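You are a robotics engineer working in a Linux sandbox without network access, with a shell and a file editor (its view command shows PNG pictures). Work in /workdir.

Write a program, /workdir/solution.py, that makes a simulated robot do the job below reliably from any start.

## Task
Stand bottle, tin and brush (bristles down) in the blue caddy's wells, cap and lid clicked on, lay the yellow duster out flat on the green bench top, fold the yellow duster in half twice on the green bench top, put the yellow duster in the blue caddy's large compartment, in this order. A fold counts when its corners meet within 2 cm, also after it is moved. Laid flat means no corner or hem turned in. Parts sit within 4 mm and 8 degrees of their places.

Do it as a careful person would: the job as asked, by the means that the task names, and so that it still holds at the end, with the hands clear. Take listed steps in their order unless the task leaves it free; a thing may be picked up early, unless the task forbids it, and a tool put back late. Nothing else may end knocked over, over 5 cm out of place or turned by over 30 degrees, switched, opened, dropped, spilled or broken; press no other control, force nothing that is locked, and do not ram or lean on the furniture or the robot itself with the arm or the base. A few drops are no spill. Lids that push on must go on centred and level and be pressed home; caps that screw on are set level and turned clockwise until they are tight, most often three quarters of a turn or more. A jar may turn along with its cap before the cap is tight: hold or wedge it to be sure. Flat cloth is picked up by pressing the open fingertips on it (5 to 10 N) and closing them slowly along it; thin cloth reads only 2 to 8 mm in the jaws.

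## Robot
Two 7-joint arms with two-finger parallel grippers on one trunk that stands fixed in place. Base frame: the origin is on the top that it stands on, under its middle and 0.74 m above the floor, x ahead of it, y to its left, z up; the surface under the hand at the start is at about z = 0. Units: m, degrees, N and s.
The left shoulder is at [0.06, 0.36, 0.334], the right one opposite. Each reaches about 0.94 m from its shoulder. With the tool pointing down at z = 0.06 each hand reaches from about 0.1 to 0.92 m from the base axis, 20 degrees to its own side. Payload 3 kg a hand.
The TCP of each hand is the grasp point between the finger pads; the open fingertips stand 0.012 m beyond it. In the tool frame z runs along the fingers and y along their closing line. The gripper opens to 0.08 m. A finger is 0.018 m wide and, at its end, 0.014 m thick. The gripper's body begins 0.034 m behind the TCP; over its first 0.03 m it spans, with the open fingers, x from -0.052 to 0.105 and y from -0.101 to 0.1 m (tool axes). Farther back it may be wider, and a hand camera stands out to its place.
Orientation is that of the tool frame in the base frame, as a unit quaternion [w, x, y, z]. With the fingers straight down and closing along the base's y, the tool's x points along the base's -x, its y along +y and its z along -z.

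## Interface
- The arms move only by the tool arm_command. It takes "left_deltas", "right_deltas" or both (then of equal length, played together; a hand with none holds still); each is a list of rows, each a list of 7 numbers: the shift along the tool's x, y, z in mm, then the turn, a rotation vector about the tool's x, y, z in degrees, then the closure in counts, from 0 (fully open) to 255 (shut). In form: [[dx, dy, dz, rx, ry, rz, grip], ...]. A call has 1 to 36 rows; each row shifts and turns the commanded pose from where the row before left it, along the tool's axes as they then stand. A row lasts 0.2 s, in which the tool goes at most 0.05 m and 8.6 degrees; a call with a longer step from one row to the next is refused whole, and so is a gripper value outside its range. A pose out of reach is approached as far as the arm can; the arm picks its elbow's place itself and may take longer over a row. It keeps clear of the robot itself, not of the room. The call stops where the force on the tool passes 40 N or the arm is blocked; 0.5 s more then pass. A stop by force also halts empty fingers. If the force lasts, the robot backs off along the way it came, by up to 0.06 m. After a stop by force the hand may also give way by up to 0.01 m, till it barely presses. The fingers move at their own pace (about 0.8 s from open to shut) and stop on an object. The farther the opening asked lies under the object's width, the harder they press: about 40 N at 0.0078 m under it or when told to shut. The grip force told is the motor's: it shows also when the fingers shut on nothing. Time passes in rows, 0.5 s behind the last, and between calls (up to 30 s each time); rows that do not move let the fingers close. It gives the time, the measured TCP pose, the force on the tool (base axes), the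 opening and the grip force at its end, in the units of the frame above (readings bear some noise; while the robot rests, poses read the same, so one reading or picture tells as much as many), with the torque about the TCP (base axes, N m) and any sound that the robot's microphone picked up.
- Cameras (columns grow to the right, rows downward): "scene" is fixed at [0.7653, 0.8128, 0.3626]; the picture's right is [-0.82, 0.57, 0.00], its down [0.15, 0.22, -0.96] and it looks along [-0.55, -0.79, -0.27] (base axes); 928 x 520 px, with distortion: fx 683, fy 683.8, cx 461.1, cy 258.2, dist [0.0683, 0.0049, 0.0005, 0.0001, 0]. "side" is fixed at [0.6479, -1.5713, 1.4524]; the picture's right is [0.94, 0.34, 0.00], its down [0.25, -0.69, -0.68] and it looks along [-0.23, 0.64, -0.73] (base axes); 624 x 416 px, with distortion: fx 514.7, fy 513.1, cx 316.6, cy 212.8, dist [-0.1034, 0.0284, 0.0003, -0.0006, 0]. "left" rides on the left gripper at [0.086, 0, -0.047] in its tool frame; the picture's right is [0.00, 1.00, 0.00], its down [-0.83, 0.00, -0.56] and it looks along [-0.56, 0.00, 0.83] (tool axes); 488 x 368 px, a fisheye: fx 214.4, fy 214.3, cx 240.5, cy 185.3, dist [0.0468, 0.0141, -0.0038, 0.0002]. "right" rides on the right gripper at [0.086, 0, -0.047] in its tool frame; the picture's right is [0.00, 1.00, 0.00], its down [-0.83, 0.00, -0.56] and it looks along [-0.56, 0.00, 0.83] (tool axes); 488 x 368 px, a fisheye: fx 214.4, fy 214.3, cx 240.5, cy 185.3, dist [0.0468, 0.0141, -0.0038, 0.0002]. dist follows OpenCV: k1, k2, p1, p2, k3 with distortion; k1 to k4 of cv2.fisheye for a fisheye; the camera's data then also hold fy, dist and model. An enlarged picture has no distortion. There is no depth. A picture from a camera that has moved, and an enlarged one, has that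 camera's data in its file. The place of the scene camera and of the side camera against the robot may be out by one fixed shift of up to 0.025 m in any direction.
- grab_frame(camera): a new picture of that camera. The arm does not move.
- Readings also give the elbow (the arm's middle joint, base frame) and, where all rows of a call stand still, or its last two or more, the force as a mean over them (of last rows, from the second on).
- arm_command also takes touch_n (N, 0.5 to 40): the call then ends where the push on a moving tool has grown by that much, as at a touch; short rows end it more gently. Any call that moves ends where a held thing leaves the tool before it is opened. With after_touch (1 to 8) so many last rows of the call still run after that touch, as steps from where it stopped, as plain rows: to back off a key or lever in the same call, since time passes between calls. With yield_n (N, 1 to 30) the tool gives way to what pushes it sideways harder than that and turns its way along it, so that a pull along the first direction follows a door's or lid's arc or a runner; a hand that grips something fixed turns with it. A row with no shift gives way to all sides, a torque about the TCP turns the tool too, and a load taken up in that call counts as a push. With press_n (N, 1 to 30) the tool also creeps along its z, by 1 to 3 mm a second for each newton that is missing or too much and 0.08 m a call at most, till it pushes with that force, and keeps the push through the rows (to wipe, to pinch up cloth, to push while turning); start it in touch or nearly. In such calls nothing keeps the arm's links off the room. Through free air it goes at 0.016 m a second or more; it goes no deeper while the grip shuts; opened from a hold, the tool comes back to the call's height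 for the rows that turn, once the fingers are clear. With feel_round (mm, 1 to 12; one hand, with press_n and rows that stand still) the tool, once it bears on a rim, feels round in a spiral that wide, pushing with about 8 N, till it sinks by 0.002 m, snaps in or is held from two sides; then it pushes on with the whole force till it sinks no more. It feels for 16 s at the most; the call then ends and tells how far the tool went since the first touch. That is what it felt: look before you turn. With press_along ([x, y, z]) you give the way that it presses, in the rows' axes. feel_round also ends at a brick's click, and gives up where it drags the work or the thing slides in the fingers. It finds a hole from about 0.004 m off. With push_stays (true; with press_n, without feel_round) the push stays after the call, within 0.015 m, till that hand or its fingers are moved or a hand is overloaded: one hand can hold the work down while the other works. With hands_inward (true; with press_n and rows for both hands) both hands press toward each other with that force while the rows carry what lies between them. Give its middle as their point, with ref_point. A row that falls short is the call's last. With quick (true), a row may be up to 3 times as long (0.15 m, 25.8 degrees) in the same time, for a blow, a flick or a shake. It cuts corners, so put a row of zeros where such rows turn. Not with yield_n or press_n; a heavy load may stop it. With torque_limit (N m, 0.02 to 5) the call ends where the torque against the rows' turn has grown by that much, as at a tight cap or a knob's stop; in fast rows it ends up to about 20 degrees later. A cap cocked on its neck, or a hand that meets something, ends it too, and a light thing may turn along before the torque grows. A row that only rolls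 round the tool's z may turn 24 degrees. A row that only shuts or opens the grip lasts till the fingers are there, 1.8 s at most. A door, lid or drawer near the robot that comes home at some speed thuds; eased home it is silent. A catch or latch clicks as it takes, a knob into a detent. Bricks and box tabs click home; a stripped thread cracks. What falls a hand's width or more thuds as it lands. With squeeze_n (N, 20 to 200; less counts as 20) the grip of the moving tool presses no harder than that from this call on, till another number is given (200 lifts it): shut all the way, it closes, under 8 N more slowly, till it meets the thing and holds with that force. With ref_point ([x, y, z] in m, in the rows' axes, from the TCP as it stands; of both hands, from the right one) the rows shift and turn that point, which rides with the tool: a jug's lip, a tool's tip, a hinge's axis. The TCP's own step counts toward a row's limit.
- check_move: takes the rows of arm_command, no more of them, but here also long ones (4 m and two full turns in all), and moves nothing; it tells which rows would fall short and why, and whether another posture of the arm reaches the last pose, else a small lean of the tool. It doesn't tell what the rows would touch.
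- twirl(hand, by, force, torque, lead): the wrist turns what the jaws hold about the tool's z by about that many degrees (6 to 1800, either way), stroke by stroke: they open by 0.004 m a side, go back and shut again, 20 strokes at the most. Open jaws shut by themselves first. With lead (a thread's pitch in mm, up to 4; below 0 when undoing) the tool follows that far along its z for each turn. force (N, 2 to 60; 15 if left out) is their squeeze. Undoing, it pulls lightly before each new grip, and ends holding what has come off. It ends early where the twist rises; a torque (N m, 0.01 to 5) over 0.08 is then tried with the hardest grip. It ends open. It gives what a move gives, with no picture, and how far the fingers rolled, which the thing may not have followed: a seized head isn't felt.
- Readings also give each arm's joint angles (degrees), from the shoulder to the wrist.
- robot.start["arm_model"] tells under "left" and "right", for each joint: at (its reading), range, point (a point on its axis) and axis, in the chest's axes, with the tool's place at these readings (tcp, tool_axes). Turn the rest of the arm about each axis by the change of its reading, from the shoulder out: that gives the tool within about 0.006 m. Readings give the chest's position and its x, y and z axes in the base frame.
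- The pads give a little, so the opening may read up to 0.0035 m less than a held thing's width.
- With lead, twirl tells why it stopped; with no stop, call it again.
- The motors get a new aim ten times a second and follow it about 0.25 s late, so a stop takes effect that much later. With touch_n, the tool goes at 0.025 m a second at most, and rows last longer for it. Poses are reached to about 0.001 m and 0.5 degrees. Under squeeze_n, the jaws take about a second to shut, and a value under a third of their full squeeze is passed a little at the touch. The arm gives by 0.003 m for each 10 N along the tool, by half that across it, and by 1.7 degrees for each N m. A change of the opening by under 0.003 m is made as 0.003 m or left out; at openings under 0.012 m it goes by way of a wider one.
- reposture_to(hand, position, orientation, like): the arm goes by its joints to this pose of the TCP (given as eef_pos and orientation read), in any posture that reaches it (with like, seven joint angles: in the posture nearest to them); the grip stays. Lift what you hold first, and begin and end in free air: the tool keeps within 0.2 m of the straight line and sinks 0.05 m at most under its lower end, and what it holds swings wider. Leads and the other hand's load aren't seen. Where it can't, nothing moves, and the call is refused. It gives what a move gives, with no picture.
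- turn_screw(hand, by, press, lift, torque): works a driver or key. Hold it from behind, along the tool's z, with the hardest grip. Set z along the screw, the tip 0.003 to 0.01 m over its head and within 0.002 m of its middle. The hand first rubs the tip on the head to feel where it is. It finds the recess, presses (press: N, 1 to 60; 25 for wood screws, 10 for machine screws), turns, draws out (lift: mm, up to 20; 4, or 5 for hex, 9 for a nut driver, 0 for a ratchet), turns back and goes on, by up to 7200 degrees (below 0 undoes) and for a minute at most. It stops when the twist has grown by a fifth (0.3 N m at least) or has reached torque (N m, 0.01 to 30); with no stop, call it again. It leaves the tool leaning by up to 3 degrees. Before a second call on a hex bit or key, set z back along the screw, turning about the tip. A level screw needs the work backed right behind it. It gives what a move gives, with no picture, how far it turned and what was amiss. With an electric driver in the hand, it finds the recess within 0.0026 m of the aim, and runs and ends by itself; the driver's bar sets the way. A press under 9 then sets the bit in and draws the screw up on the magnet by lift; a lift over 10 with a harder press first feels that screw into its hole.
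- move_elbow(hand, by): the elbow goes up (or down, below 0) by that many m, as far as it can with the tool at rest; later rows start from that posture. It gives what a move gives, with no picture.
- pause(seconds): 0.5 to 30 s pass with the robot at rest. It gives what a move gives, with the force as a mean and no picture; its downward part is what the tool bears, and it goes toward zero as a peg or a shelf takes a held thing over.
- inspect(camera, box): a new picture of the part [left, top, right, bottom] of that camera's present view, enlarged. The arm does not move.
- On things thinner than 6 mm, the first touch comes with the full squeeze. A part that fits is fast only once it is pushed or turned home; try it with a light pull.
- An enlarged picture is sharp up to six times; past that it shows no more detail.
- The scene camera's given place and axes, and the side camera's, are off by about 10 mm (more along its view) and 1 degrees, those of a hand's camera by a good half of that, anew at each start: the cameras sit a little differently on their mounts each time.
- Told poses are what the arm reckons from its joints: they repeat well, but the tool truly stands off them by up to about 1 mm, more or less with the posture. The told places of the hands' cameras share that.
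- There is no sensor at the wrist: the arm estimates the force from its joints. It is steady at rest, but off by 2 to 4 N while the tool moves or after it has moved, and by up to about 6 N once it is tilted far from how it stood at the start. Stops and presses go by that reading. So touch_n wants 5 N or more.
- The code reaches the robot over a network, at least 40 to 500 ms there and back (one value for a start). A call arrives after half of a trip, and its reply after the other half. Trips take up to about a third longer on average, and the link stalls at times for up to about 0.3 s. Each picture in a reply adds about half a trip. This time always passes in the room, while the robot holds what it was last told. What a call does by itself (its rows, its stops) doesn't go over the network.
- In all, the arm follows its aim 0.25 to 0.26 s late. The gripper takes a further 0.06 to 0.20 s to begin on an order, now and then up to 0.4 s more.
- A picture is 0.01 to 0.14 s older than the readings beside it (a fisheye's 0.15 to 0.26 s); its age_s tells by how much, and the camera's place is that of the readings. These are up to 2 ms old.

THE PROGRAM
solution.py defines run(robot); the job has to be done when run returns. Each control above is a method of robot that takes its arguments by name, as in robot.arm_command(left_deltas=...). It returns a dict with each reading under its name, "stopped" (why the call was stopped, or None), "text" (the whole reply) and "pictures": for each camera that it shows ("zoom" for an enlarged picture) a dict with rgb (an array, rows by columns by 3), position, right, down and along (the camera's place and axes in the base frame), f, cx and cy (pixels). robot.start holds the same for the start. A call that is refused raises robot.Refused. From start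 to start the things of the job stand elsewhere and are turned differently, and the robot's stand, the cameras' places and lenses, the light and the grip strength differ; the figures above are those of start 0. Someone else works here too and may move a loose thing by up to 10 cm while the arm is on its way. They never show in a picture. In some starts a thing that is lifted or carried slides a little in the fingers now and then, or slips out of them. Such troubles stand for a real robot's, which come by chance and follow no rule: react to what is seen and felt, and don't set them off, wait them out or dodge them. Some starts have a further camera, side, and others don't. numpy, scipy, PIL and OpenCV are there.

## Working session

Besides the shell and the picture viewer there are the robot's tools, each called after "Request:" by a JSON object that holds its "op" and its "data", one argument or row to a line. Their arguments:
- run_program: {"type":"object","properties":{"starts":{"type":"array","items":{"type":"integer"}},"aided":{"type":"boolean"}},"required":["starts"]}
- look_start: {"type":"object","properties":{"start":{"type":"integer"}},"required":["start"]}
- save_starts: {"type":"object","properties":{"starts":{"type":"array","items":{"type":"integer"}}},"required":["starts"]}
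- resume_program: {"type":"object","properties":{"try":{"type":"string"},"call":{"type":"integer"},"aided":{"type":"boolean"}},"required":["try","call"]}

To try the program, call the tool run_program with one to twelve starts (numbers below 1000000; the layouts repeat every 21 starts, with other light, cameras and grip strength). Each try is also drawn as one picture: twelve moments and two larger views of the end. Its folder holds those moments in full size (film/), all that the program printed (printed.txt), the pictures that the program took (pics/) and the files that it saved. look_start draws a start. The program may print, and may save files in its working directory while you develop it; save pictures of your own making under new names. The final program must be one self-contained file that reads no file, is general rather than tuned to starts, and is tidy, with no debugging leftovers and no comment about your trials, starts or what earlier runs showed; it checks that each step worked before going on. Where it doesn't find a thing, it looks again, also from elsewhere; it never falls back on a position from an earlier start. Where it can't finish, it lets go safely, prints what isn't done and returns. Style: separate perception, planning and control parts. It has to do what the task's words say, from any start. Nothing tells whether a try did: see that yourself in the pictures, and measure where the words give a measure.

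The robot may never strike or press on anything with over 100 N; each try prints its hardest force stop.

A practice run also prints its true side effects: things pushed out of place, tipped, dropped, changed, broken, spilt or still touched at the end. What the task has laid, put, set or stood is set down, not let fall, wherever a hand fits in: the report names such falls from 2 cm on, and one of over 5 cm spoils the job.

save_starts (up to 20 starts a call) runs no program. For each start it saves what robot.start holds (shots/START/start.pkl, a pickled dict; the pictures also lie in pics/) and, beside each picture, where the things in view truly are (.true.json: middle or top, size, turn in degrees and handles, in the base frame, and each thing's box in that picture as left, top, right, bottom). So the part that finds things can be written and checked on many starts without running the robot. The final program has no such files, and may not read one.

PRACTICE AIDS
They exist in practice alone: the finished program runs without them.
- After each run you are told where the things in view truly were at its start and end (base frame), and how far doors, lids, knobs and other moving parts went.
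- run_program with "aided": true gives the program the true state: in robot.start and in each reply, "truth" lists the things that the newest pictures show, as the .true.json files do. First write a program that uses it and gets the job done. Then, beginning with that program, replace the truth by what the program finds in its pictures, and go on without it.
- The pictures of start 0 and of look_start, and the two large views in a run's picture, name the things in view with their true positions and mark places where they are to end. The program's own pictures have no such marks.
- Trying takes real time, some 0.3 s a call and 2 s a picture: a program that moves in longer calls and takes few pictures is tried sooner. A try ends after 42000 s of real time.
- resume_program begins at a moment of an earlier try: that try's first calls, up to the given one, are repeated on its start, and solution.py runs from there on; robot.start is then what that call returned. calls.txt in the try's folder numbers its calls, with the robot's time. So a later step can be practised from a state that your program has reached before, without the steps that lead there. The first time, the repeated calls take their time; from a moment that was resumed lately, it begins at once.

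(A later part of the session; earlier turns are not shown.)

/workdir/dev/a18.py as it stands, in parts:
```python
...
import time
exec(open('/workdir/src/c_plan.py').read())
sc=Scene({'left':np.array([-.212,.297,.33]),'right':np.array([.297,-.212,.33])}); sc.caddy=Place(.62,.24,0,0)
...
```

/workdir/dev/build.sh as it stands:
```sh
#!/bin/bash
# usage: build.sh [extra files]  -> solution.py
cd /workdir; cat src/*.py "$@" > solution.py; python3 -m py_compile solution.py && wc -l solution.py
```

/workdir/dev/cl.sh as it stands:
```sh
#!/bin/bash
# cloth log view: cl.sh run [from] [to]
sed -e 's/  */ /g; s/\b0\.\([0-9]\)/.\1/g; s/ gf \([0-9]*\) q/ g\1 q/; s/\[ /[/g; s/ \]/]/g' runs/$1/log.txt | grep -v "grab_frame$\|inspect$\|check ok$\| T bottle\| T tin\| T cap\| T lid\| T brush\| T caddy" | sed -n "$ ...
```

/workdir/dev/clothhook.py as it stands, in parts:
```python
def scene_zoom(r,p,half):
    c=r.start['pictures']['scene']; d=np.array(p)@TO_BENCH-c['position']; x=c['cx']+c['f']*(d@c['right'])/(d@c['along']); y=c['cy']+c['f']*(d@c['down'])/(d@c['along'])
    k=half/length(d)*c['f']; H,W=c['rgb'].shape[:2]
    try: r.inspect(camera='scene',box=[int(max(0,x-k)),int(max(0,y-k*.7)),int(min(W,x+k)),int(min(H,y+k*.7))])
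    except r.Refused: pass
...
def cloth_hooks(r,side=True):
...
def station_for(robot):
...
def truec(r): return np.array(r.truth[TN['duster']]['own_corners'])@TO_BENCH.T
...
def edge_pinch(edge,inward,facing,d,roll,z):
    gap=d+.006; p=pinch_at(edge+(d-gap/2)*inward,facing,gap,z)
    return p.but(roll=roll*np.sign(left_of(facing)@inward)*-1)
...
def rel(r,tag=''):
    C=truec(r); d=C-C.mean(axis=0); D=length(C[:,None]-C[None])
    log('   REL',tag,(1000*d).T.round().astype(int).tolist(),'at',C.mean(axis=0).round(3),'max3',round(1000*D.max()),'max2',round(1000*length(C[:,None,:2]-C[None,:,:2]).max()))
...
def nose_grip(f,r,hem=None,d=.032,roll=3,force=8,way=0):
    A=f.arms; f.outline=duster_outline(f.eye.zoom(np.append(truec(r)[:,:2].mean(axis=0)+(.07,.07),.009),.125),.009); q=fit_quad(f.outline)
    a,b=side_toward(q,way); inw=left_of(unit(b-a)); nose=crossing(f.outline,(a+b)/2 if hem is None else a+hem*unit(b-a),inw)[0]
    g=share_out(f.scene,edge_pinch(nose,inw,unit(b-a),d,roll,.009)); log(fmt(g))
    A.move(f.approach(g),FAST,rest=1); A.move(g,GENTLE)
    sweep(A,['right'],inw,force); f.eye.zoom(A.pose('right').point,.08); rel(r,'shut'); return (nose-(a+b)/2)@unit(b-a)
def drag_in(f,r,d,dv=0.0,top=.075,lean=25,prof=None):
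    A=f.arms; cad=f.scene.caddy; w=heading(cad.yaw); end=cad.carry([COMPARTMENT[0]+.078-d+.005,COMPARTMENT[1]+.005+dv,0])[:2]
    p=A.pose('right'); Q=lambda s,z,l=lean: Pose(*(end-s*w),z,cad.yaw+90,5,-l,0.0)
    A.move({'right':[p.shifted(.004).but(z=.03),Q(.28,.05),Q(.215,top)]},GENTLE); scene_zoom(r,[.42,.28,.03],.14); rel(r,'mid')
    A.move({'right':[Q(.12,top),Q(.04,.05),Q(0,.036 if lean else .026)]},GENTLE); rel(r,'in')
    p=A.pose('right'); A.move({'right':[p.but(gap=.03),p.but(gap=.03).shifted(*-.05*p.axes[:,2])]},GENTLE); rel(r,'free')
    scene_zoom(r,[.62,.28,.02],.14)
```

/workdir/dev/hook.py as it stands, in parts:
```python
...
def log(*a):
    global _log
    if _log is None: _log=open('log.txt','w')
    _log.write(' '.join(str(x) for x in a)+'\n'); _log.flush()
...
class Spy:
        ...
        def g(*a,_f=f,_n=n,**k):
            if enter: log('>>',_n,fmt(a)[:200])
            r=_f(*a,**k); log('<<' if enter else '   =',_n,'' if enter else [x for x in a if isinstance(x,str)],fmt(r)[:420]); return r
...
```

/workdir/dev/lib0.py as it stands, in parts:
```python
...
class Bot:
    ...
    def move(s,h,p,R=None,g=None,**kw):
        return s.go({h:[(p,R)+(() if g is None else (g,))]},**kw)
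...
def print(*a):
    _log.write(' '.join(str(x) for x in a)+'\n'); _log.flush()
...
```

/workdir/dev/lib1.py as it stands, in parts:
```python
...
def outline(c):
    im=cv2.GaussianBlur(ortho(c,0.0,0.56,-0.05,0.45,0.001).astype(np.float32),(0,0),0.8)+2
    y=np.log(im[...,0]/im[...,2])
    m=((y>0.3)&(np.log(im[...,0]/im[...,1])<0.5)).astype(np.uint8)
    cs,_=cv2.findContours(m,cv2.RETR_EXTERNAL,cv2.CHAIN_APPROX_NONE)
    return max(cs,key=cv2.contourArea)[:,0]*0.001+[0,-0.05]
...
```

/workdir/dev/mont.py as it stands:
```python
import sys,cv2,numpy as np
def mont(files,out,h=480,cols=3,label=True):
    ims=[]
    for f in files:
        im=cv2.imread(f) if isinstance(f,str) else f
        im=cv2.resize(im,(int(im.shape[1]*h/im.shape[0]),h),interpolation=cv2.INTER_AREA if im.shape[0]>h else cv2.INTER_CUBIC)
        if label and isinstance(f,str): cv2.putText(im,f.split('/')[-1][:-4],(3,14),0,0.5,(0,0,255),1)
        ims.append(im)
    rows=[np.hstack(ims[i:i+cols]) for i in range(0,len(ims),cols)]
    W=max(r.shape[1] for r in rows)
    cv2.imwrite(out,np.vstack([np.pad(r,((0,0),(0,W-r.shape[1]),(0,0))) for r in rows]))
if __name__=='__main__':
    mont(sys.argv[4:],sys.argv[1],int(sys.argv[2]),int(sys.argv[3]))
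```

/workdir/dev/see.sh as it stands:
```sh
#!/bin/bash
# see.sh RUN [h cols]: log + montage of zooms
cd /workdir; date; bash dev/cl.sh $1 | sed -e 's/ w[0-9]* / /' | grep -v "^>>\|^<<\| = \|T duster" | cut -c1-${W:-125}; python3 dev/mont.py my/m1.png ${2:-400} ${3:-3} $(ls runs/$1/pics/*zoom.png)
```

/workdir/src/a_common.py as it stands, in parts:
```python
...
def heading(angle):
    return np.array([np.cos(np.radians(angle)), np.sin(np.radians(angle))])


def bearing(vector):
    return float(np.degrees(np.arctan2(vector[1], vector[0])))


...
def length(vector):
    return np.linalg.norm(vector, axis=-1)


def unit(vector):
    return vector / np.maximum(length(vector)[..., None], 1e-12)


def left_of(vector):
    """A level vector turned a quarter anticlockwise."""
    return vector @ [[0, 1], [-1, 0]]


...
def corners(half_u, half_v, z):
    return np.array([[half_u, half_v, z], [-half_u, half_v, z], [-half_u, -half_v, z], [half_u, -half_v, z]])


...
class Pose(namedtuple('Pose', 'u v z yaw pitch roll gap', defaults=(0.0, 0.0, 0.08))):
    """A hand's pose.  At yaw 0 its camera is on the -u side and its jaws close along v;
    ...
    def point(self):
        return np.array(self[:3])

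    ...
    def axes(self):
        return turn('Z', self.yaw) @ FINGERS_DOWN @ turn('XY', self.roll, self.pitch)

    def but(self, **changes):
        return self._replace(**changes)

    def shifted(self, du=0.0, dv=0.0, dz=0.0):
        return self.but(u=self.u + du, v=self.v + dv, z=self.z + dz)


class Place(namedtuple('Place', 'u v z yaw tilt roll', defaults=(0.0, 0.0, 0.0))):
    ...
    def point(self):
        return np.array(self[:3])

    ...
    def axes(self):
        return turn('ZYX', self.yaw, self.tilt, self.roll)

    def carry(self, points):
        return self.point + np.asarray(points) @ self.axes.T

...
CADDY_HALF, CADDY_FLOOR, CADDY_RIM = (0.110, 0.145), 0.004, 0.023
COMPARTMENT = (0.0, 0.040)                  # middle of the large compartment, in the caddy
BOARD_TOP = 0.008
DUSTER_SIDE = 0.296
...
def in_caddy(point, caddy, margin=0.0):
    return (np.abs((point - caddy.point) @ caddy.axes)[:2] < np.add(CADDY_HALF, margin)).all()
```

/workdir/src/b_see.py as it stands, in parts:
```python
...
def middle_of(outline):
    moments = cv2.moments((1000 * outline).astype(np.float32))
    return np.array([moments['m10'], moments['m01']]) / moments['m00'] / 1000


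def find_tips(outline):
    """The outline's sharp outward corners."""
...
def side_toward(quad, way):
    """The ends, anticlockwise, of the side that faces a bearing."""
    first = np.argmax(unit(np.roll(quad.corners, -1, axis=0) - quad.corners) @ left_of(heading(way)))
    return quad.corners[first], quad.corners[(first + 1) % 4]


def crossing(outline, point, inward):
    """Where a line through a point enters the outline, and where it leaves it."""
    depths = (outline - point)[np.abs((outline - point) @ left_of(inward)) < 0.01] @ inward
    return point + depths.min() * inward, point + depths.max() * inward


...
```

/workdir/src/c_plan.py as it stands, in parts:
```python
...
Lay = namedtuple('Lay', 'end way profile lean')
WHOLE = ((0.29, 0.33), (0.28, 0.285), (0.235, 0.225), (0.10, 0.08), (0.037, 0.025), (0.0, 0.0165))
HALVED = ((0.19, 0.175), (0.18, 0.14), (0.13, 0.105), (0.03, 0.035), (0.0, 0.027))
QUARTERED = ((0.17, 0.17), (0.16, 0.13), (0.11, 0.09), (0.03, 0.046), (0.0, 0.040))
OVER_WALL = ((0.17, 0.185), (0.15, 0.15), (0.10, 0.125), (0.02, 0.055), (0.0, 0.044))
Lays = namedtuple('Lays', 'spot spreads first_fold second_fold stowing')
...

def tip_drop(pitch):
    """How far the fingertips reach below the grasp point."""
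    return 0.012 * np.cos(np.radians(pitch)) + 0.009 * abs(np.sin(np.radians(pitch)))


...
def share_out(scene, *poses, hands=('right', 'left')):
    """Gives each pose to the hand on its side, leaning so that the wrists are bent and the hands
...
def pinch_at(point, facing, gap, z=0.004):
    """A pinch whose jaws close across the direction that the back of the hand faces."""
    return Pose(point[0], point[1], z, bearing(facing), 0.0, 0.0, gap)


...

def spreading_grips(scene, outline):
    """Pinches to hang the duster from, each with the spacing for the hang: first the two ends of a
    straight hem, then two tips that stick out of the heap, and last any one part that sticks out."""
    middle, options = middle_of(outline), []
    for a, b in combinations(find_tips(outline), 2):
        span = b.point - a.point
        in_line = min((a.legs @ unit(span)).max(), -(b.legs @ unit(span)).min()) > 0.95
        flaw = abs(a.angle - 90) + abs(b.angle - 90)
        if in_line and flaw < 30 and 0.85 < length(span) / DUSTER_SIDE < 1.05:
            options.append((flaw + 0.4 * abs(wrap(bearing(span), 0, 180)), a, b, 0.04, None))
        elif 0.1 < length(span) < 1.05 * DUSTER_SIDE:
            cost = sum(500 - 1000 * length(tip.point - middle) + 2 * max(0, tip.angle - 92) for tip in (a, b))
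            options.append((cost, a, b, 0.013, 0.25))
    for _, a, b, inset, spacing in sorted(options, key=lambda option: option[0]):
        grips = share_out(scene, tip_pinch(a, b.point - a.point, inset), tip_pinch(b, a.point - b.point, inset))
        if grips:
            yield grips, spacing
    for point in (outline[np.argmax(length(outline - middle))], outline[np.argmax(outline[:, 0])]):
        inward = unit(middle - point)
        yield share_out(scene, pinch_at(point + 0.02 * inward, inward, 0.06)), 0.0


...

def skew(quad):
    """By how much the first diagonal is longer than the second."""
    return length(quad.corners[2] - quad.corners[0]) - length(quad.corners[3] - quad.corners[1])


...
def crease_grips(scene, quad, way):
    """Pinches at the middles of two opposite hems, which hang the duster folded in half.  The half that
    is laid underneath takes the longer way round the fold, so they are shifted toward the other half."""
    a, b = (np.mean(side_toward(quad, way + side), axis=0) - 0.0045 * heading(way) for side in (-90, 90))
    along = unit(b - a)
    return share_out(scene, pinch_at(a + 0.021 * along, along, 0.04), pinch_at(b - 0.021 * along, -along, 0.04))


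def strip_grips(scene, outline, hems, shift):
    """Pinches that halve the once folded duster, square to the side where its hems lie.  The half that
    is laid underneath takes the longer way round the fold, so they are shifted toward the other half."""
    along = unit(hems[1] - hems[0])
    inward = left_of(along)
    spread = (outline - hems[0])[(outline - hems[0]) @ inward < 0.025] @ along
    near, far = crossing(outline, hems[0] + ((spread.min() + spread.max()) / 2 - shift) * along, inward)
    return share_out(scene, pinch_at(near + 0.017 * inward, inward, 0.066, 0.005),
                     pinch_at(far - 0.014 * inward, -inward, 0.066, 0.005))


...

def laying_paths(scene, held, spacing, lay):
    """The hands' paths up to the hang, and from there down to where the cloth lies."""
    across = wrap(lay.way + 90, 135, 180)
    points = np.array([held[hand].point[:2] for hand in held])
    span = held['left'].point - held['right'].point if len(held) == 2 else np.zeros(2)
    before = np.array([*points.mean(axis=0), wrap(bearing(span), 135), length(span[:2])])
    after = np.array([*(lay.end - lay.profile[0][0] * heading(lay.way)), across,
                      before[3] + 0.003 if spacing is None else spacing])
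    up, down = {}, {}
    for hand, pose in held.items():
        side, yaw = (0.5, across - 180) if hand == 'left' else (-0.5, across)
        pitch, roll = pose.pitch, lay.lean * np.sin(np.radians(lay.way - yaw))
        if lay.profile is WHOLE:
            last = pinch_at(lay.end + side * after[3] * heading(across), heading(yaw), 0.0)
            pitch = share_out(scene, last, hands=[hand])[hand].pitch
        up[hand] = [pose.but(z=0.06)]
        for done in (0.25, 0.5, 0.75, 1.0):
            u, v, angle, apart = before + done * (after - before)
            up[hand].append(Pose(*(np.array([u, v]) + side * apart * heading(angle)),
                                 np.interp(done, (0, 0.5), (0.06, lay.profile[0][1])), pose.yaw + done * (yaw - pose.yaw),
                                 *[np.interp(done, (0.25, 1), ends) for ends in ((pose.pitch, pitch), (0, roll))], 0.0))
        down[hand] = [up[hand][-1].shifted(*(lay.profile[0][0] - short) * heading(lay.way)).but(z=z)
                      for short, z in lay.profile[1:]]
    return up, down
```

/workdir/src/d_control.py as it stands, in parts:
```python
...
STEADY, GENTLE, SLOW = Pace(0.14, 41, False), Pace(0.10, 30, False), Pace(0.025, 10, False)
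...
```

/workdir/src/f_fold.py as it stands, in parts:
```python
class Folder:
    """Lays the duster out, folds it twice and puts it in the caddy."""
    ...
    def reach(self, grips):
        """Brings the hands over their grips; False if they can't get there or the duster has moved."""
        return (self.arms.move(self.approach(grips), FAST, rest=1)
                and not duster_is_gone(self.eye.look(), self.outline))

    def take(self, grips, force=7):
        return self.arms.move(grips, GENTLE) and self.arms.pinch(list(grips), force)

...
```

View /workdir/my/m1.png

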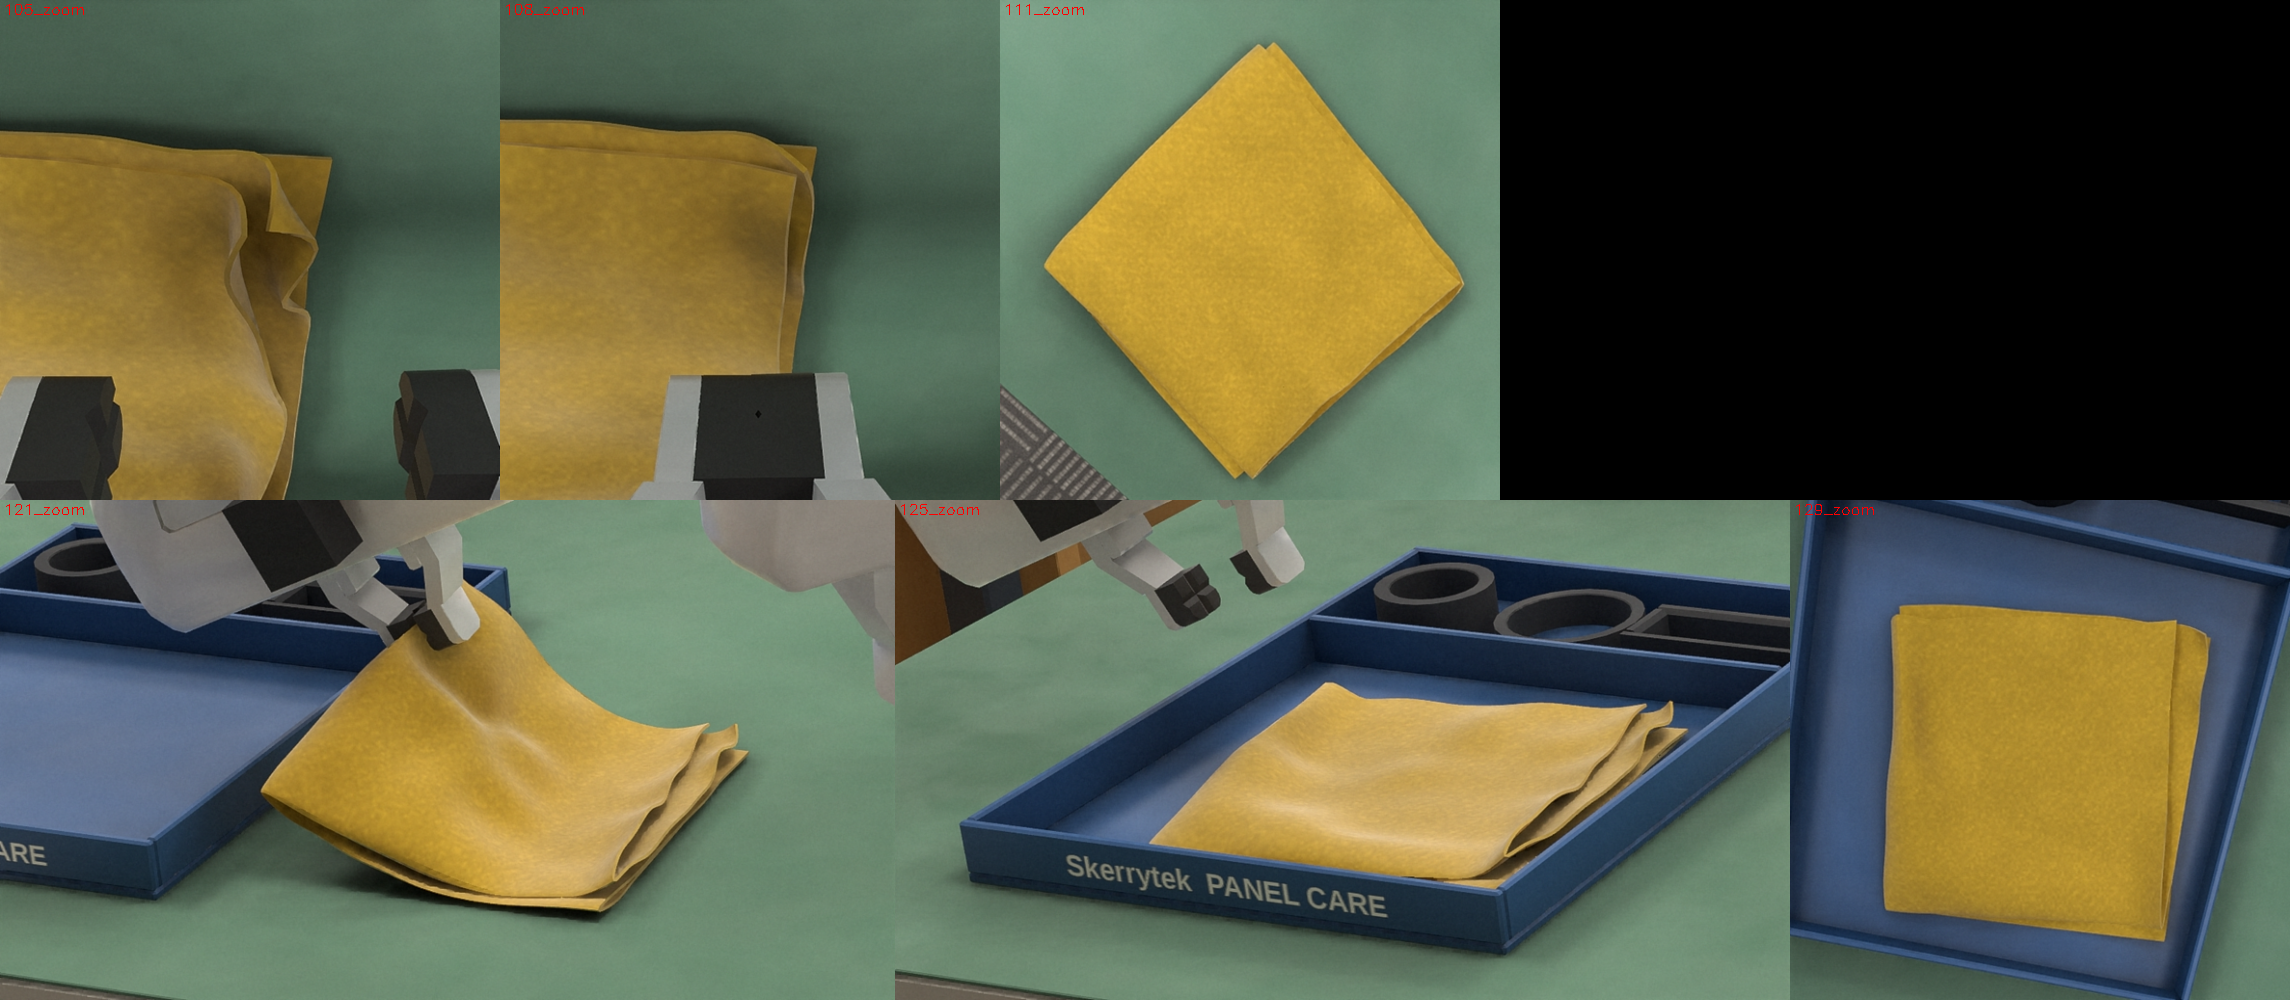

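```bash
cd /workdir; cat > dev/x56.py <<'E'
def dab(f,r,p,z,rows,yaw=90,pitch=5,gap=0.0):
    A=f.arms; g=Pose(p[0],p[1],z,yaw,pitch,0,gap)
    A.move({'right':[g.but(z=.06),g.but(z=z+.012)]+[g]*rows+[g.but(z=z+.001)]},GENTLE); A.move({'right':g.but(z=.06)},GENTLE); rel(r,'dab')
def run(robot):
    try:
        r,st=station_for(robot); cloth_hooks(r,False); f=Folder(st); A=f.arms; rel(r)
        dv=nose_grip(f,r,.118); drag_in(f,r,.032,dv*.6)
        c=truec(r)[:2,:2].mean(axis=0)
        dab(f,r,c+(.008,.008),.004+.0145,10); dab(f,r,c+(.020,.040),.004+.0145,10); dab(f,r,c+(.020,.008),.004+.0145,10)
        scene_zoom(r,[.62,.28,.02],.14)
    except Exception: log(traceback.format_exc()); print('crash')
E
bash dev/build.sh dev/hook.py dev/clothhook.py dev/x56.py
```

```text
1586 solution.py
```

Request:
{"op": "resume_program", "data": {
  "try": "052_start8",
  "call": 85,
  "aided": true
}}

```text
start 8: the program ran to its end; ended at 215 s after 18 calls; force stops 0; side effects: none; picture: runs/056_start8/film.png
truly, at the start (base frame, m): spray bottle middle [0.05, 0.149, 0.051], turned 134.0 degrees; polish tin middle [0.136, 0.182, 0.025], turned 134.0 degrees; grille brush middle [0.241, 0.283, 0.025], turned 134.0 degrees; teal cap middle [0.106, 0.105, 0.02], turned 134.0 degrees; red lid middle [0.194, 0.238, 0.014], turned 134.0 degrees; yellow duster middle [0.354, -0.015, 0.019], its own corners [[0.332, -0.123, 0.001], [0.287, -0.022, 0.001], [0.302, -0.011, 0.013], [0.46, -0.025, 0.001]], 25% lying open; green bench top top [0.247, -0.177, 0.0], turned 135.0 degrees; blue caddy's large compartment top [0.636, -0.24, 0.004], turned 135.0 degrees; blue caddy middle [0.608, -0.269, 0.013], turned 135.0 degrees; care kit board middle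 [0.157, 0.203, 0.004], turned 134.0 degrees; side rail middle [0.476, -0.167, -0.172], turned -45.0 degrees
truly, at the end (base frame, m): spray bottle middle [0.05, 0.149, 0.051], turned 134.0 degrees; polish tin middle [0.136, 0.182, 0.025], turned 134.0 degrees; grille brush middle [0.241, 0.283, 0.025], turned 134.0 degrees; teal cap middle [0.106, 0.105, 0.02], turned 134.0 degrees; red lid middle [0.194, 0.238, 0.014], turned 134.0 degrees; yellow duster middle [0.629, -0.228, 0.008], its own corners [[0.537, -0.21, 0.017], [0.534, -0.203, 0.019], [0.531, -0.199, 0.007], [0.534, -0.202, 0.005]], 27% lying open; green bench top top [0.247, -0.177, 0.0], turned 135.0 degrees; blue caddy's large compartment top [0.636, -0.24, 0.004], turned 135.0 degrees; blue caddy middle [0.608, -0.269, 0.013], turned 135.0 degrees; side rail middle [0.476, -0.167, -0.172], turned -45.0 degrees; panel kit board middle [0.405, -0.238, -0.186], turned 135.0 degrees; cover nut middle [0.481, -0.286, -0.3], turned 135.0 degrees; cover nut middle [0.436, -0.24, -0.3], turned 135.0 degrees; care kit board middle [0.157, 0.203, 0.004], turned 134.0 degrees; release cover middle [0.458, -0.263, -0.329], turned 135.0 degrees; end block middle [0.292, -0.026, -0.177], turned 135.0 degrees
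truly, parts that move: brown postal box left front ear turns from 90 (shut) to 0 (open) degrees: -0 at the start, -0 to -0 on the way, -0 at the end
```

```bash
cd /workdir; W=170 bash dev/see.sh 056_start8 400 3
```

```text
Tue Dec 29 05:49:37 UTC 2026
 REL [[2, 0, -3, 1], [-1, -2, 0, 3], [6, 6, -4, -6]] at [.166 .253 .008] max3 13 max2 5
{right:(.3068, .3595, .0210, 85.4775, 0, -3.0000, .0380)}
 #2 t177.5 r [.3071 .3598 .0603] [85.3 0. -2.9] F [1. 0. -1.] gap .0378 g0 q [54 30 -10 121 16 29 -9]
 #3 t179.2 r [.3065 .3601 .0217] [85.4 .2 -2.9] F [-0. 0. -0.] gap .0378 g0 q [52 36 -8 120 17 26 -10]
 #4 t181.6 r [.2965 .3628 .015] [85.8 -.2 -3.2] F [5. -0. 9.] gap .0134 g7 q [53 37 -7 119 18 25 -10]
 #5 t183.9 r [.2914 .3625 .0152] [85.4 -.5 -3.2] F [3. 1. 6.] gap .0109 g26 q [53 37 -7 119 18 24 -9]
 REL shut [[2, 0, -3, 1], [-1, -2, 0, 3], [6, 6, -4, -6]] at [.168 .252 .008] max3 13 max2 5
 #7 t188.0 r [.4544 .3116 .073] [90.1 5.3 -24.7] F [-1. -0. -2.] gap .0039 g7 q [22 31 1 115 26 52 -42]
 REL mid [[6, -1, -5, 0], [1, 0, -1, 1], [7, 7, -7, -8]] at [.325 .234 .009] max3 18 max2 11
 #9 t192.6 r [.6703 .3125 .0355] [90.3 4.9 -25.1] F [-2. 2. 0.] gap .0039 g8 q [9 52 -5 83 21 68 -53]
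 REL in [[7, 0, -5, -2], [0, 0, 0, 0], [6, 8, -6, -8]] at [.521 .234 .013] max3 17 max2 12
 #10 t194.6 r [.6918 .3166 .0799] [90.3 4.8 -24.9] F [-1. 1. -2.] gap .03 g0 q [8 50 -5 78 20 74 -52]
 REL free [[7, 0, -5, -2], [-3, 1, 1, 1], [6, 7, -6, -8]] at [.522 .234 .013] max3 18 max2 13
 #12 t201.0 r [.5327 .2414 .0219] [90.1 5.3 -.2] F [-1. 0. 4.] gap .0 g22 q [31 31 -11 130 9 25 -33]
 #13 t202.5 r [.533 .2401 .0584] [90. 5. .3] F [-0. 1. -3.] gap .0 g22 q [32 25 -13 131 7 29 -31]
 REL dab [[6, 0, -5, -1], [-3, 1, 1, 1], [5, 7, -5, -7]] at [.521 .233 .012] max3 16 max2 12
 #14 t206.6 r [.5461 .2736 .0215] [90. 5. -.2] F [-0. 2. 5.] gap .0 g21 q [31 34 -12 122 10 29 -33]
 #15 t208.0 r [.5452 .2712 .0575] [90. 5.3 -.2] F [-1. 1. -2.] gap .0 g22 q [32 29 -13 124 8 33 -32]
 REL dab [[6, 0, -5, -1], [-3, 1, 1, 1], [5, 7, -5, -7]] at [.521 .234 .012] max3 16 max2 12
 #16 t212.0 r [.5455 .2417 .0216] [90. 4.5 0.] F [-2. -1. 5.] gap .0 g22 q [29 31 -11 129 9 25 -34]
 #17 t213.5 r [.5453 .2396 .0576] [90. 5.3 .3] F [0. 2. -2.] gap .0 g22 q [31 26 -14 130 7 30 -32]
 REL dab [[7, 0, -5, -1], [-2, 0, 1, 1], [5, 7, -5, -7]] at [.521 .234 .012] max3 16 max2 13
```

View /workdir/my/m1.png

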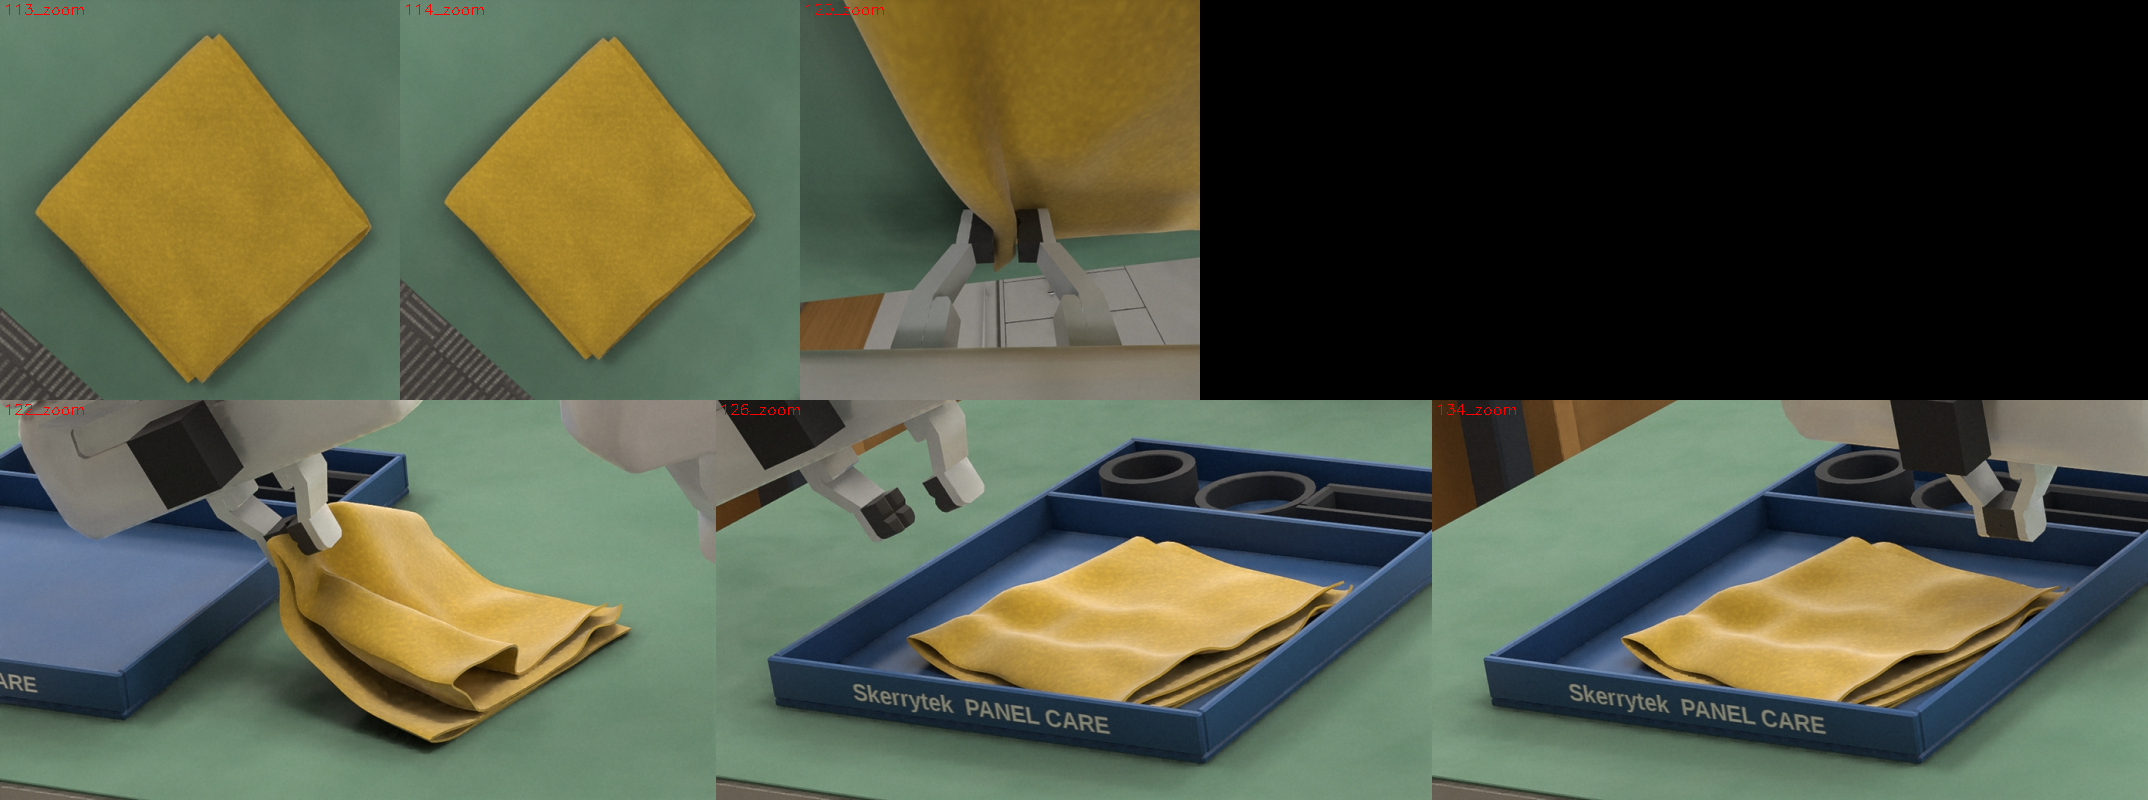

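```bash
cd /workdir; for n in 030 032 037 045 046 047 049 050 051; do for d in runs/${n}_start*; do echo "== $d"; grep -h "QUAD\|T duster" $d/log.txt | awk '/QUAD/{print prev; print} {prev=$0}' | grep -v "^$" | cut -c1-170 | head -8; done; done
```

```text
== runs/030_start8
      T duster [[0.322, 0.148, 0.001], [0.218, 0.187, 0.001], [0.221, 0.206, 0.013], [0.343, 0.308, 0.001]] open 0.25 0.068
   QUAD [[0.141, 0.241], [0.345, 0.142], [0.326, 0.319], [0.265, 0.352]] sides [227. 179.  70. 167.] gaps [14. 16.  1. 11.] dent 59 skew -24
      T duster [[0.457, 0.407, 0.004], [0.451, 0.134, 0.001], [0.155, 0.136, 0.001], [0.175, 0.411, 0.001]] open 0.91 0.028
   QUAD [[0.156, 0.133], [0.458, 0.135], [0.435, 0.409], [0.176, 0.42]] sides [302. 275. 260. 288.] gaps [4. 9. 6. 2.] dent 20 skew -8
      T duster [[0.478, 0.382, 0.001], [0.467, 0.093, 0.001], [0.179, 0.098, 0.001], [0.183, 0.387, 0.001]] open 0.94 0.016
   QUAD [[0.178, 0.106], [0.475, 0.107], [0.473, 0.387], [0.186, 0.387]] sides [297. 280. 287. 281.] gaps [3. 1. 4. 0.] dent 10 skew 4
      T duster [[0.475, 0.264, 0.002], [0.459, 0.235, 0.001], [0.165, 0.25, 0.008], [0.179, 0.258, 0.008]] open 0.5 0.025
   QUAD [[0.166, 0.251], [0.473, 0.238], [0.468, 0.378], [0.178, 0.394]] sides [307. 140. 290. 143.] gaps [ 1. 14.  2.  1.] dent 13 skew -6
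== runs/030_start9
      T duster [[0.322, 0.148, 0.001], [0.218, 0.187, 0.001], [0.221, 0.206, 0.013], [0.343, 0.308, 0.001]] open 0.25 0.068
   QUAD [[0.142, 0.238], [0.346, 0.14], [0.325, 0.321], [0.259, 0.351]] sides [226. 183.  72. 162.] gaps [12. 17.  3. 10.] dent 59 skew -27
      T duster [[0.451, 0.407, 0.002], [0.456, 0.122, 0.001], [0.16, 0.119, 0.001], [0.173, 0.415, 0.001]] open 0.95 0.02
   QUAD [[0.161, 0.115], [0.462, 0.122], [0.448, 0.391], [0.173, 0.414]] sides [301. 270. 275. 298.] gaps [3. 7. 3. 3.] dent 18 skew -12
      T duster [[0.473, 0.385, 0.001], [0.461, 0.096, 0.001], [0.177, 0.1, 0.001], [0.177, 0.387, 0.001]] open 0.95 0.016
   QUAD [[0.174, 0.106], [0.472, 0.111], [0.468, 0.388], [0.179, 0.387]] sides [298. 277. 289. 281.] gaps [3. 2. 3. 1.] dent 14 skew 5
      T duster [[0.464, 0.414, 0.002], [0.445, 0.12, 0.001], [0.152, 0.141, 0.001], [0.176, 0.408, 0.001]] open 0.97 0.015
   QUAD [[0.153, 0.139], [0.451, 0.123], [0.466, 0.416], [0.176, 0.419]] sides [299. 294. 290. 281.] gaps [2. 4. 6. 0.] dent 4 skew 13
== runs/032_start8
      T duster [[0.477, 0.436, 0.001], [0.471, 0.144, 0.001], [0.177, 0.146, 0.001], [0.181, 0.44, 0.001]] open 0.99 0.009
   QUAD [[0.179, 0.148], [0.47, 0.147], [0.475, 0.436], [0.181, 0.436]] sides [292. 290. 294. 289.] dent 4 skew 4
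      T duster [[0.47, 0.254, 0.003], [0.467, 0.247, 0.001], [0.17, 0.248, 0.005], [0.173, 0.252, 0.004]] open 0.5 0.015
   QUAD [[0.17, 0.25], [0.465, 0.25], [0.472, 0.391], [0.17, 0.395]] sides [294. 141. 302. 146.] dent 4 skew 5
== runs/037_start8
      T duster [[0.477, 0.436, 0.001], [0.471, 0.144, 0.001], [0.177, 0.146, 0.001], [0.181, 0.44, 0.001]] open 0.99 0.009
   QUAD [[0.178, 0.148], [0.47, 0.147], [0.475, 0.436], [0.181, 0.436]] sides [292. 290. 294. 288.] dent 4 skew 4
      T duster [[0.471, 0.256, 0.003], [0.466, 0.25, 0.001], [0.17, 0.25, 0.003], [0.173, 0.25, 0.001]] open 0.5 0.016
   QUAD [[0.17, 0.252], [0.464, 0.251], [0.471, 0.393], [0.169, 0.395]] sides [294. 142. 302. 144.] dent 5 skew 4
      T duster [[0.269, 0.284, 0.001], [0.244, 0.202, 0.002], [0.216, 0.204, 0.003], [0.203, 0.261, 0.001]] open 0.23 0.09
   QUAD [[0.216, 0.205], [0.33, 0.216], [0.277, 0.352], [0.166, 0.347]] sides [114. 146. 110. 150.] dent 19 skew -51
      T duster [[0.486, 0.279, 0.005], [0.616, 0.186, 0.008], [0.541, 0.194, 0.005], [0.511, 0.244, 0.039]] open 0.3 0.063
   QUAD [[0.494, 0.246], [0.699, 0.222], [0.645, 0.342], [0.505, 0.354]] sides [206. 132. 140. 109.] dent 44 skew -56
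== runs/045_start8
      T duster [[0.477, 0.436, 0.001], [0.471, 0.144, 0.001], [0.177, 0.146, 0.001], [0.181, 0.44, 0.001]] open 0.99 0.009
   QUAD [[0.179, 0.148], [0.47, 0.147], [0.475, 0.436], [0.181, 0.436]] sides [292. 289. 294. 289.] dent 4 skew 4
      T duster [[0.475, 0.247, 0.002], [0.467, 0.263, 0.004], [0.17, 0.266, 0.002], [0.179, 0.243, 0.012]] open 0.53 0.016
   QUAD [[0.177, 0.242], [0.474, 0.25], [0.472, 0.396], [0.173, 0.397]] sides [296. 147. 298. 155.] dent 8 skew -2
== runs/046_start8
      T duster [[0.313, 0.317, 0.001], [0.293, 0.323, 0.002], [0.192, 0.269, 0.001], [0.197, 0.25, 0.012]] open 0.25 0.03
   QUAD [[0.196, 0.25], [0.335, 0.246], [0.316, 0.4], [0.178, 0.374]] sides [139. 155. 140. 125.] dent 11 skew -9
== runs/047_start8
      T duster [[0.301, 0.336, 0.001], [0.283, 0.335, 0.003], [0.185, 0.272, 0.002], [0.191, 0.246, 0.012]] open 0.26 0.03
   QUAD [[0.19, 0.246], [0.333, 0.243], [0.318, 0.399], [0.194, 0.399]] sides [143. 157. 125. 153.] dent 11 skew -10
== runs/049_start8
== runs/050_start8
== runs/051_start8
      T duster [[0.467, 0.252, 0.001], [0.463, 0.245, 0.001], [0.472, 0.247, 0.011], [0.457, 0.261, 0.007]] open 0.25 0.021
   QUAD [[0.325, 0.254], [0.472, 0.249], [0.476, 0.394], [0.33, 0.398]] sides [147. 145. 146. 144.] dent 6 skew 1
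```

```bash
cd /workdir; cut -c1-175 runs/031_start8/log.txt | sed -e 's/ w[0-9]* / /' | grep -v "T bottle\|T cap\|T tin\|T lid\|T brush\|T caddy\|grab_frame\|inspect" | sed -n '8,75p'
```

```text
  #5 t93.8 r [0.2754 0.3089 0.3253] [132.6  20.3  -0.1] F [-0.  3. -2.] gap 0.0801 gf 0 q [ 48   6   3 110 -12  81 -32]
   PAIRS 01:287/287 02:410/410 03:296/296 12:286/286 13:405/405 23:284/284 open 0.94
   QUAD [[0.178, 0.125], [0.475, 0.128], [0.47, 0.408], [0.183, 0.403]] sides [297. 280. 288. 278.] gaps [3. 2. 6. 3.] dent 12 skew 5
TIPS [[0.176, 0.121], [0.47, 0.121], [0.473, 0.401], [0.18, 0.398]]
>> slide (., {right:((0.4477, 0.3768, 0.0160, 180.0000, 0, 0.0000, 0.0000), [0.    0.035]), left:((0.2049, 0.3743, 0.0167, 0.0000, 5, 0.0000, 0.0000), [0.    0.035])})
  #9 t98.8 l [0.2041 0.3732 0.0594] [-0.2  5.1  0. ] F [-1.  0.  1.] gap 0.0 gf 14 q [  2  18  28 147 -25  24   8]
  #9 t98.8 r [0.4477 0.3771 0.0592] [180.   -0.    0.1] F [2. 0. 0.] gap 0.0 gf 22 q [  30   34    1  114   -1   32 -104]
  #10 t102.0 l [0.2044 0.4101 0.0404] [-0.2  5.  -0. ] F [ 0.  0. -1.] gap 0.0 gf 14 q [  0  22  26 144 -30  23   7]
  #10 t102.0 r [0.448  0.4114 0.0401] [180.    0.    0.3] F [ 0.  1. -1.] gap 0.0 gf 22 q [  31   41    0  105    0   34 -103]
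      T duster [[0.477, 0.436, 0.001], [0.471, 0.144, 0.001], [0.177, 0.146, 0.001], [0.181, 0.44, 0.001]] open 0.99 0.009
<< slide  None
  #11 t105.4 l [0.1008 0.5401 0.2189] [-34.7  -0.3   0.2] F [-0. -0. -0.] gap 0.0801 gf 0 q [-13 -17  21 154   9  42 -80]
  #11 t105.4 r [0.2768 0.3104 0.3264] [132.2  20.   -0.2] F [-0.  2. -0.] gap 0.0801 gf 0 q [ 52   6  -1 110 -11  81 -32]
   PAIRS 01:292/292 02:418/418 03:296/296 12:294/294 13:414/414 23:294/294 open 0.99
   QUAD [[0.178, 0.147], [0.474, 0.148], [0.472, 0.44], [0.184, 0.438]] sides [296. 291. 289. 292.] gaps [1. 3. 2. 0.] dent 4 skew 5
TIPS [[0.178, 0.148], [0.47, 0.146], [0.475, 0.436], [0.182, 0.438]]
```

```bash
cd /workdir; cp -r src src_bak_056; python3 - <<'E'
import re
p='src/c_plan.py'; s=open(p).read()
a=s.index("QUARTERED = "); b=s.index("def tip_drop")
s=s[:a]+'''Lays = namedtuple('Lays', 'spot spreads fold')
TOWARD_LEFT = heading(135)

# The second fold: how much of the strip's end the jaws gather, and the arc (share of the way, height) that they take.
GATHER = 0.036
ARC = ((0.02, 0.03), (0.11, 0.06), (0.29, 0.095), (0.5, 0.112), (0.72, 0.095), (0.9, 0.055), (1.0, 0.025))
# Stowing: how far short of its end the hand is, and how high, as it draws the folded duster over the caddy's wall.
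OVER_WALL = ((0.30, 0.05), (0.235, 0.075), (0.135, 0.075), (0.045, 0.05), (0.0, 0.036))


def plan_lays(caddy):
    """Where the duster is laid at each step: on clear bench beside the caddy, in both hands' reach."""
    spot = np.array([np.clip(caddy.carry(corners(*CADDY_HALF, 0))[:, 0].min() - 0.19, 0.24, 0.32), 0.26])
    crease = np.array([spot[0], np.clip(caddy.carry([*COMPARTMENT, 0])[1] + 0.05, 0.32, 0.385)])
    return Lays(spot, (Lay(spot + (0, 0.135), 90, WHOLE, 0), Lay(spot - (0, 0.13), -90, WHOLE, 0)),
                Lay(crease, 90, HALVED, 25))


'''+s[b:]
s=s.replace('''def spreading_grips(scene, outline):
    """Pinches to hang the duster from, each with the spacing for the hang: first the two ends of a
    straight hem, then two tips that stick out of the heap, and last any one part that sticks out."""
    middle, options = middle_of(outline), []
    for a, b in combinations(find_tips(outline), 2):
        span = b.point - a.point
''','''def spreading_grips(scene, outline, led):
    """Pinches to hang the duster from, each with the spacing for the hang: first the two ends of a
    straight hem, then two tips that stick out of the heap, and last any one part that sticks out.
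    What trailed when the duster was last led along the bench is likelier to be a hem than a crease."""
    middle, options = middle_of(outline), []
    if in_caddy(np.append(middle, 0), scene.caddy):
        yield share_out(scene, pinch_at(middle, heading(scene.caddy.yaw + 90), 0.05, 0.012)), 0.0
    for a, b in combinations(find_tips(outline), 2):
        span, lead = b.point - a.point, 150 * ((a.point + b.point) / 2 - middle) @ led
''')
s=s.replace("options.append((flaw + 0.4 * abs","options.append((flaw + lead + 0.4 * abs").replace("options.append((cost, a, b, 0.013, 0.25))","options.append((cost + lead, a, b, 0.013, 0.25))")
s=s.replace('''def skew(quad):''','''def lies_handy(quad, spot):
    """Whether the duster lies near a spot and about square to the bench."""
    return length(quad.corners.mean(axis=0) - spot) < 0.08 and abs(bearing(quad.corners[1] - quad.corners[0])) < 15


def is_folded(quad, times):
    """Whether the outline is that of the duster folded in half so many times, with no layer sticking out."""
    whole = DUSTER_SIDE * np.array([1.0 if times == 1 else 0.5, 0.5] * 2)
    return quad.dent < 0.012 and np.abs(quad.sides - whole).max() < 0.013


def in_compartment(outline, caddy):
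    inside = (outline - caddy.point[:2]) @ caddy.axes[:2, :2] - COMPARTMENT
    return (np.abs(inside).max(axis=0) < COMPARTMENT_HALF).all()


def skew(quad):''')
s=s.replace("- 0.0045 * heading(way)","- 0.003 * heading(way)")
a=s.index("def strip_grips"); b=s.index("def laying_paths")
s=s[:a]+'''def edge_pinch(edge, inward, facing, depth, z):
    """A pinch with one finger on the cloth and the other, tilted down to the bench, just beside its edge."""
    gap = depth + 0.006
    pinch = pinch_at(edge + (depth - gap / 2) * inward, facing, gap, z)
    return pinch.but(roll=-2.7 * np.sign(left_of(facing) @ inward))


def strip_end(outline, ends, outward):
    """The two points of the once folded duster's end that lie just inside its hems and its crease,
    given about where the corners of that end are."""
    points = []
    for corner, side, inset in zip(ends, (-1, 1), (0.020, 0.014)):
        near = outline[length(outline - corner) < max(0.04, 0.025 + length(outline - corner).min())]
        across = side * unit(ends[1] - ends[0])
        line = corner + (((near - corner) @ across).max() - inset) * across
        points.append(crossing(near, line, outward)[1])
    return np.array(points)


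def end_grips(scene, outline, ends, along):
    """Pinches that gather both layers at the end of the once folded duster."""
    hems, crease = strip_end(outline, ends, -along)
    return share_out(scene, edge_pinch(hems, along, -left_of(along), GATHER, 0.006),
                     edge_pinch(crease, along, left_of(along), GATHER, 0.006))


def folding_paths(held, far_end):
    """The hands' arcs that bring the gathered end down on the far one.  It is led a little past,
    since the upper half falls back when the folded duster is drawn along."""
    across = unit(far_end[1] - far_end[0])
    span = (held['left'].point - held['right'].point)[:2]
    first = far_end[0] - (GATHER - 0.003) * left_of(across)
    swing = bearing(across) - bearing(span)
    return {hand: [pose.shifted(*share * (goal - pose.point[:2])).but(
                z=z, yaw=pose.yaw + share * swing, roll=(1 - share) * pose.roll) for share, z in ARC]
            for (hand, pose), goal in zip(held.items(), (first + length(span) * across, first))}


def ironing_path(pose, along):
    """From where a hand set the gathered end down: a stroke and a press that lay the pleat flat."""
    shut = pose.but(gap=0.0)
    behind, on_end = shut.shifted(*0.007 * along), shut.shifted(*(GATHER - 0.012) * along)
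    behind = shut.shifted(*-0.015 * along)
    return [behind.but(z=0.06)] * 2 + [behind.but(z=0.012 + tip_drop(pose.pitch)), on_end.but(z=0.011 + tip_drop(pose.pitch)),
                                       *[on_end.but(z=0.0025 + tip_drop(pose.pitch))] * 10, on_end.but(z=0.06)]


def bundle_grip(scene, outline, quad):
    """A pinch that gathers the twice folded duster's last crease, far from the loose corners, and the way that it sweeps."""
    hems, closed = side_toward(quad, 0)
    inward = left_of(unit(closed - hems))
    edge, _ = crossing(outline, closed - 0.034 * unit(closed - hems), inward)
    return share_out(scene, edge_pinch(edge, inward, closed - hems, 0.032, 0.009)), inward


def stowing_path(held, caddy):
    """Draws the folded duster over the caddy's wall, keeping its loose corners on the ground as long as may be."""
    way, end = heading(caddy.yaw), caddy.carry([COMPARTMENT[0] + 0.066, COMPARTMENT[1] + 0.028, 0])[:2]
    to_go = (end - held.point[:2]) @ way
    return [held.shifted(*0.004 * way).but(z=0.03)] + [
        Pose(*(end - short * way), z, caddy.yaw + 96, 5, -25, 0.0) for short, z in OVER_WALL if short < max(to_go - 0.01, 0.14)]


'''+s[b:]
s=s.replace("    behind, on_end = shut.shifted(*0.007 * along), shut.shifted(*(GATHER - 0.012) * along)\n    behind = shut.shifted(*-0.015 * along)\n","    behind, on_end = shut.shifted(*-0.015 * along), shut.shifted(*(GATHER - 0.012) * along)\n")
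open(p,'w').write(s)
p='src/a_common.py'; s=open(p).read()
s=s.replace("BOARD_TOP = ","COMPARTMENT_HALF = (0.106, 0.101)\nBOARD_TOP = ")
open(p,'w').write(s)
E
grep -n "P={h:A.pose(h) for h in HANDS}" dev/clothhook.py
```

```text
94:    P={h:A.pose(h) for h in HANDS}; T={'right':T[0]-(d-over)*al,'left':T[1]-(d-over)*al}
101:    P={h:A.pose(h) for h in HANDS}
```

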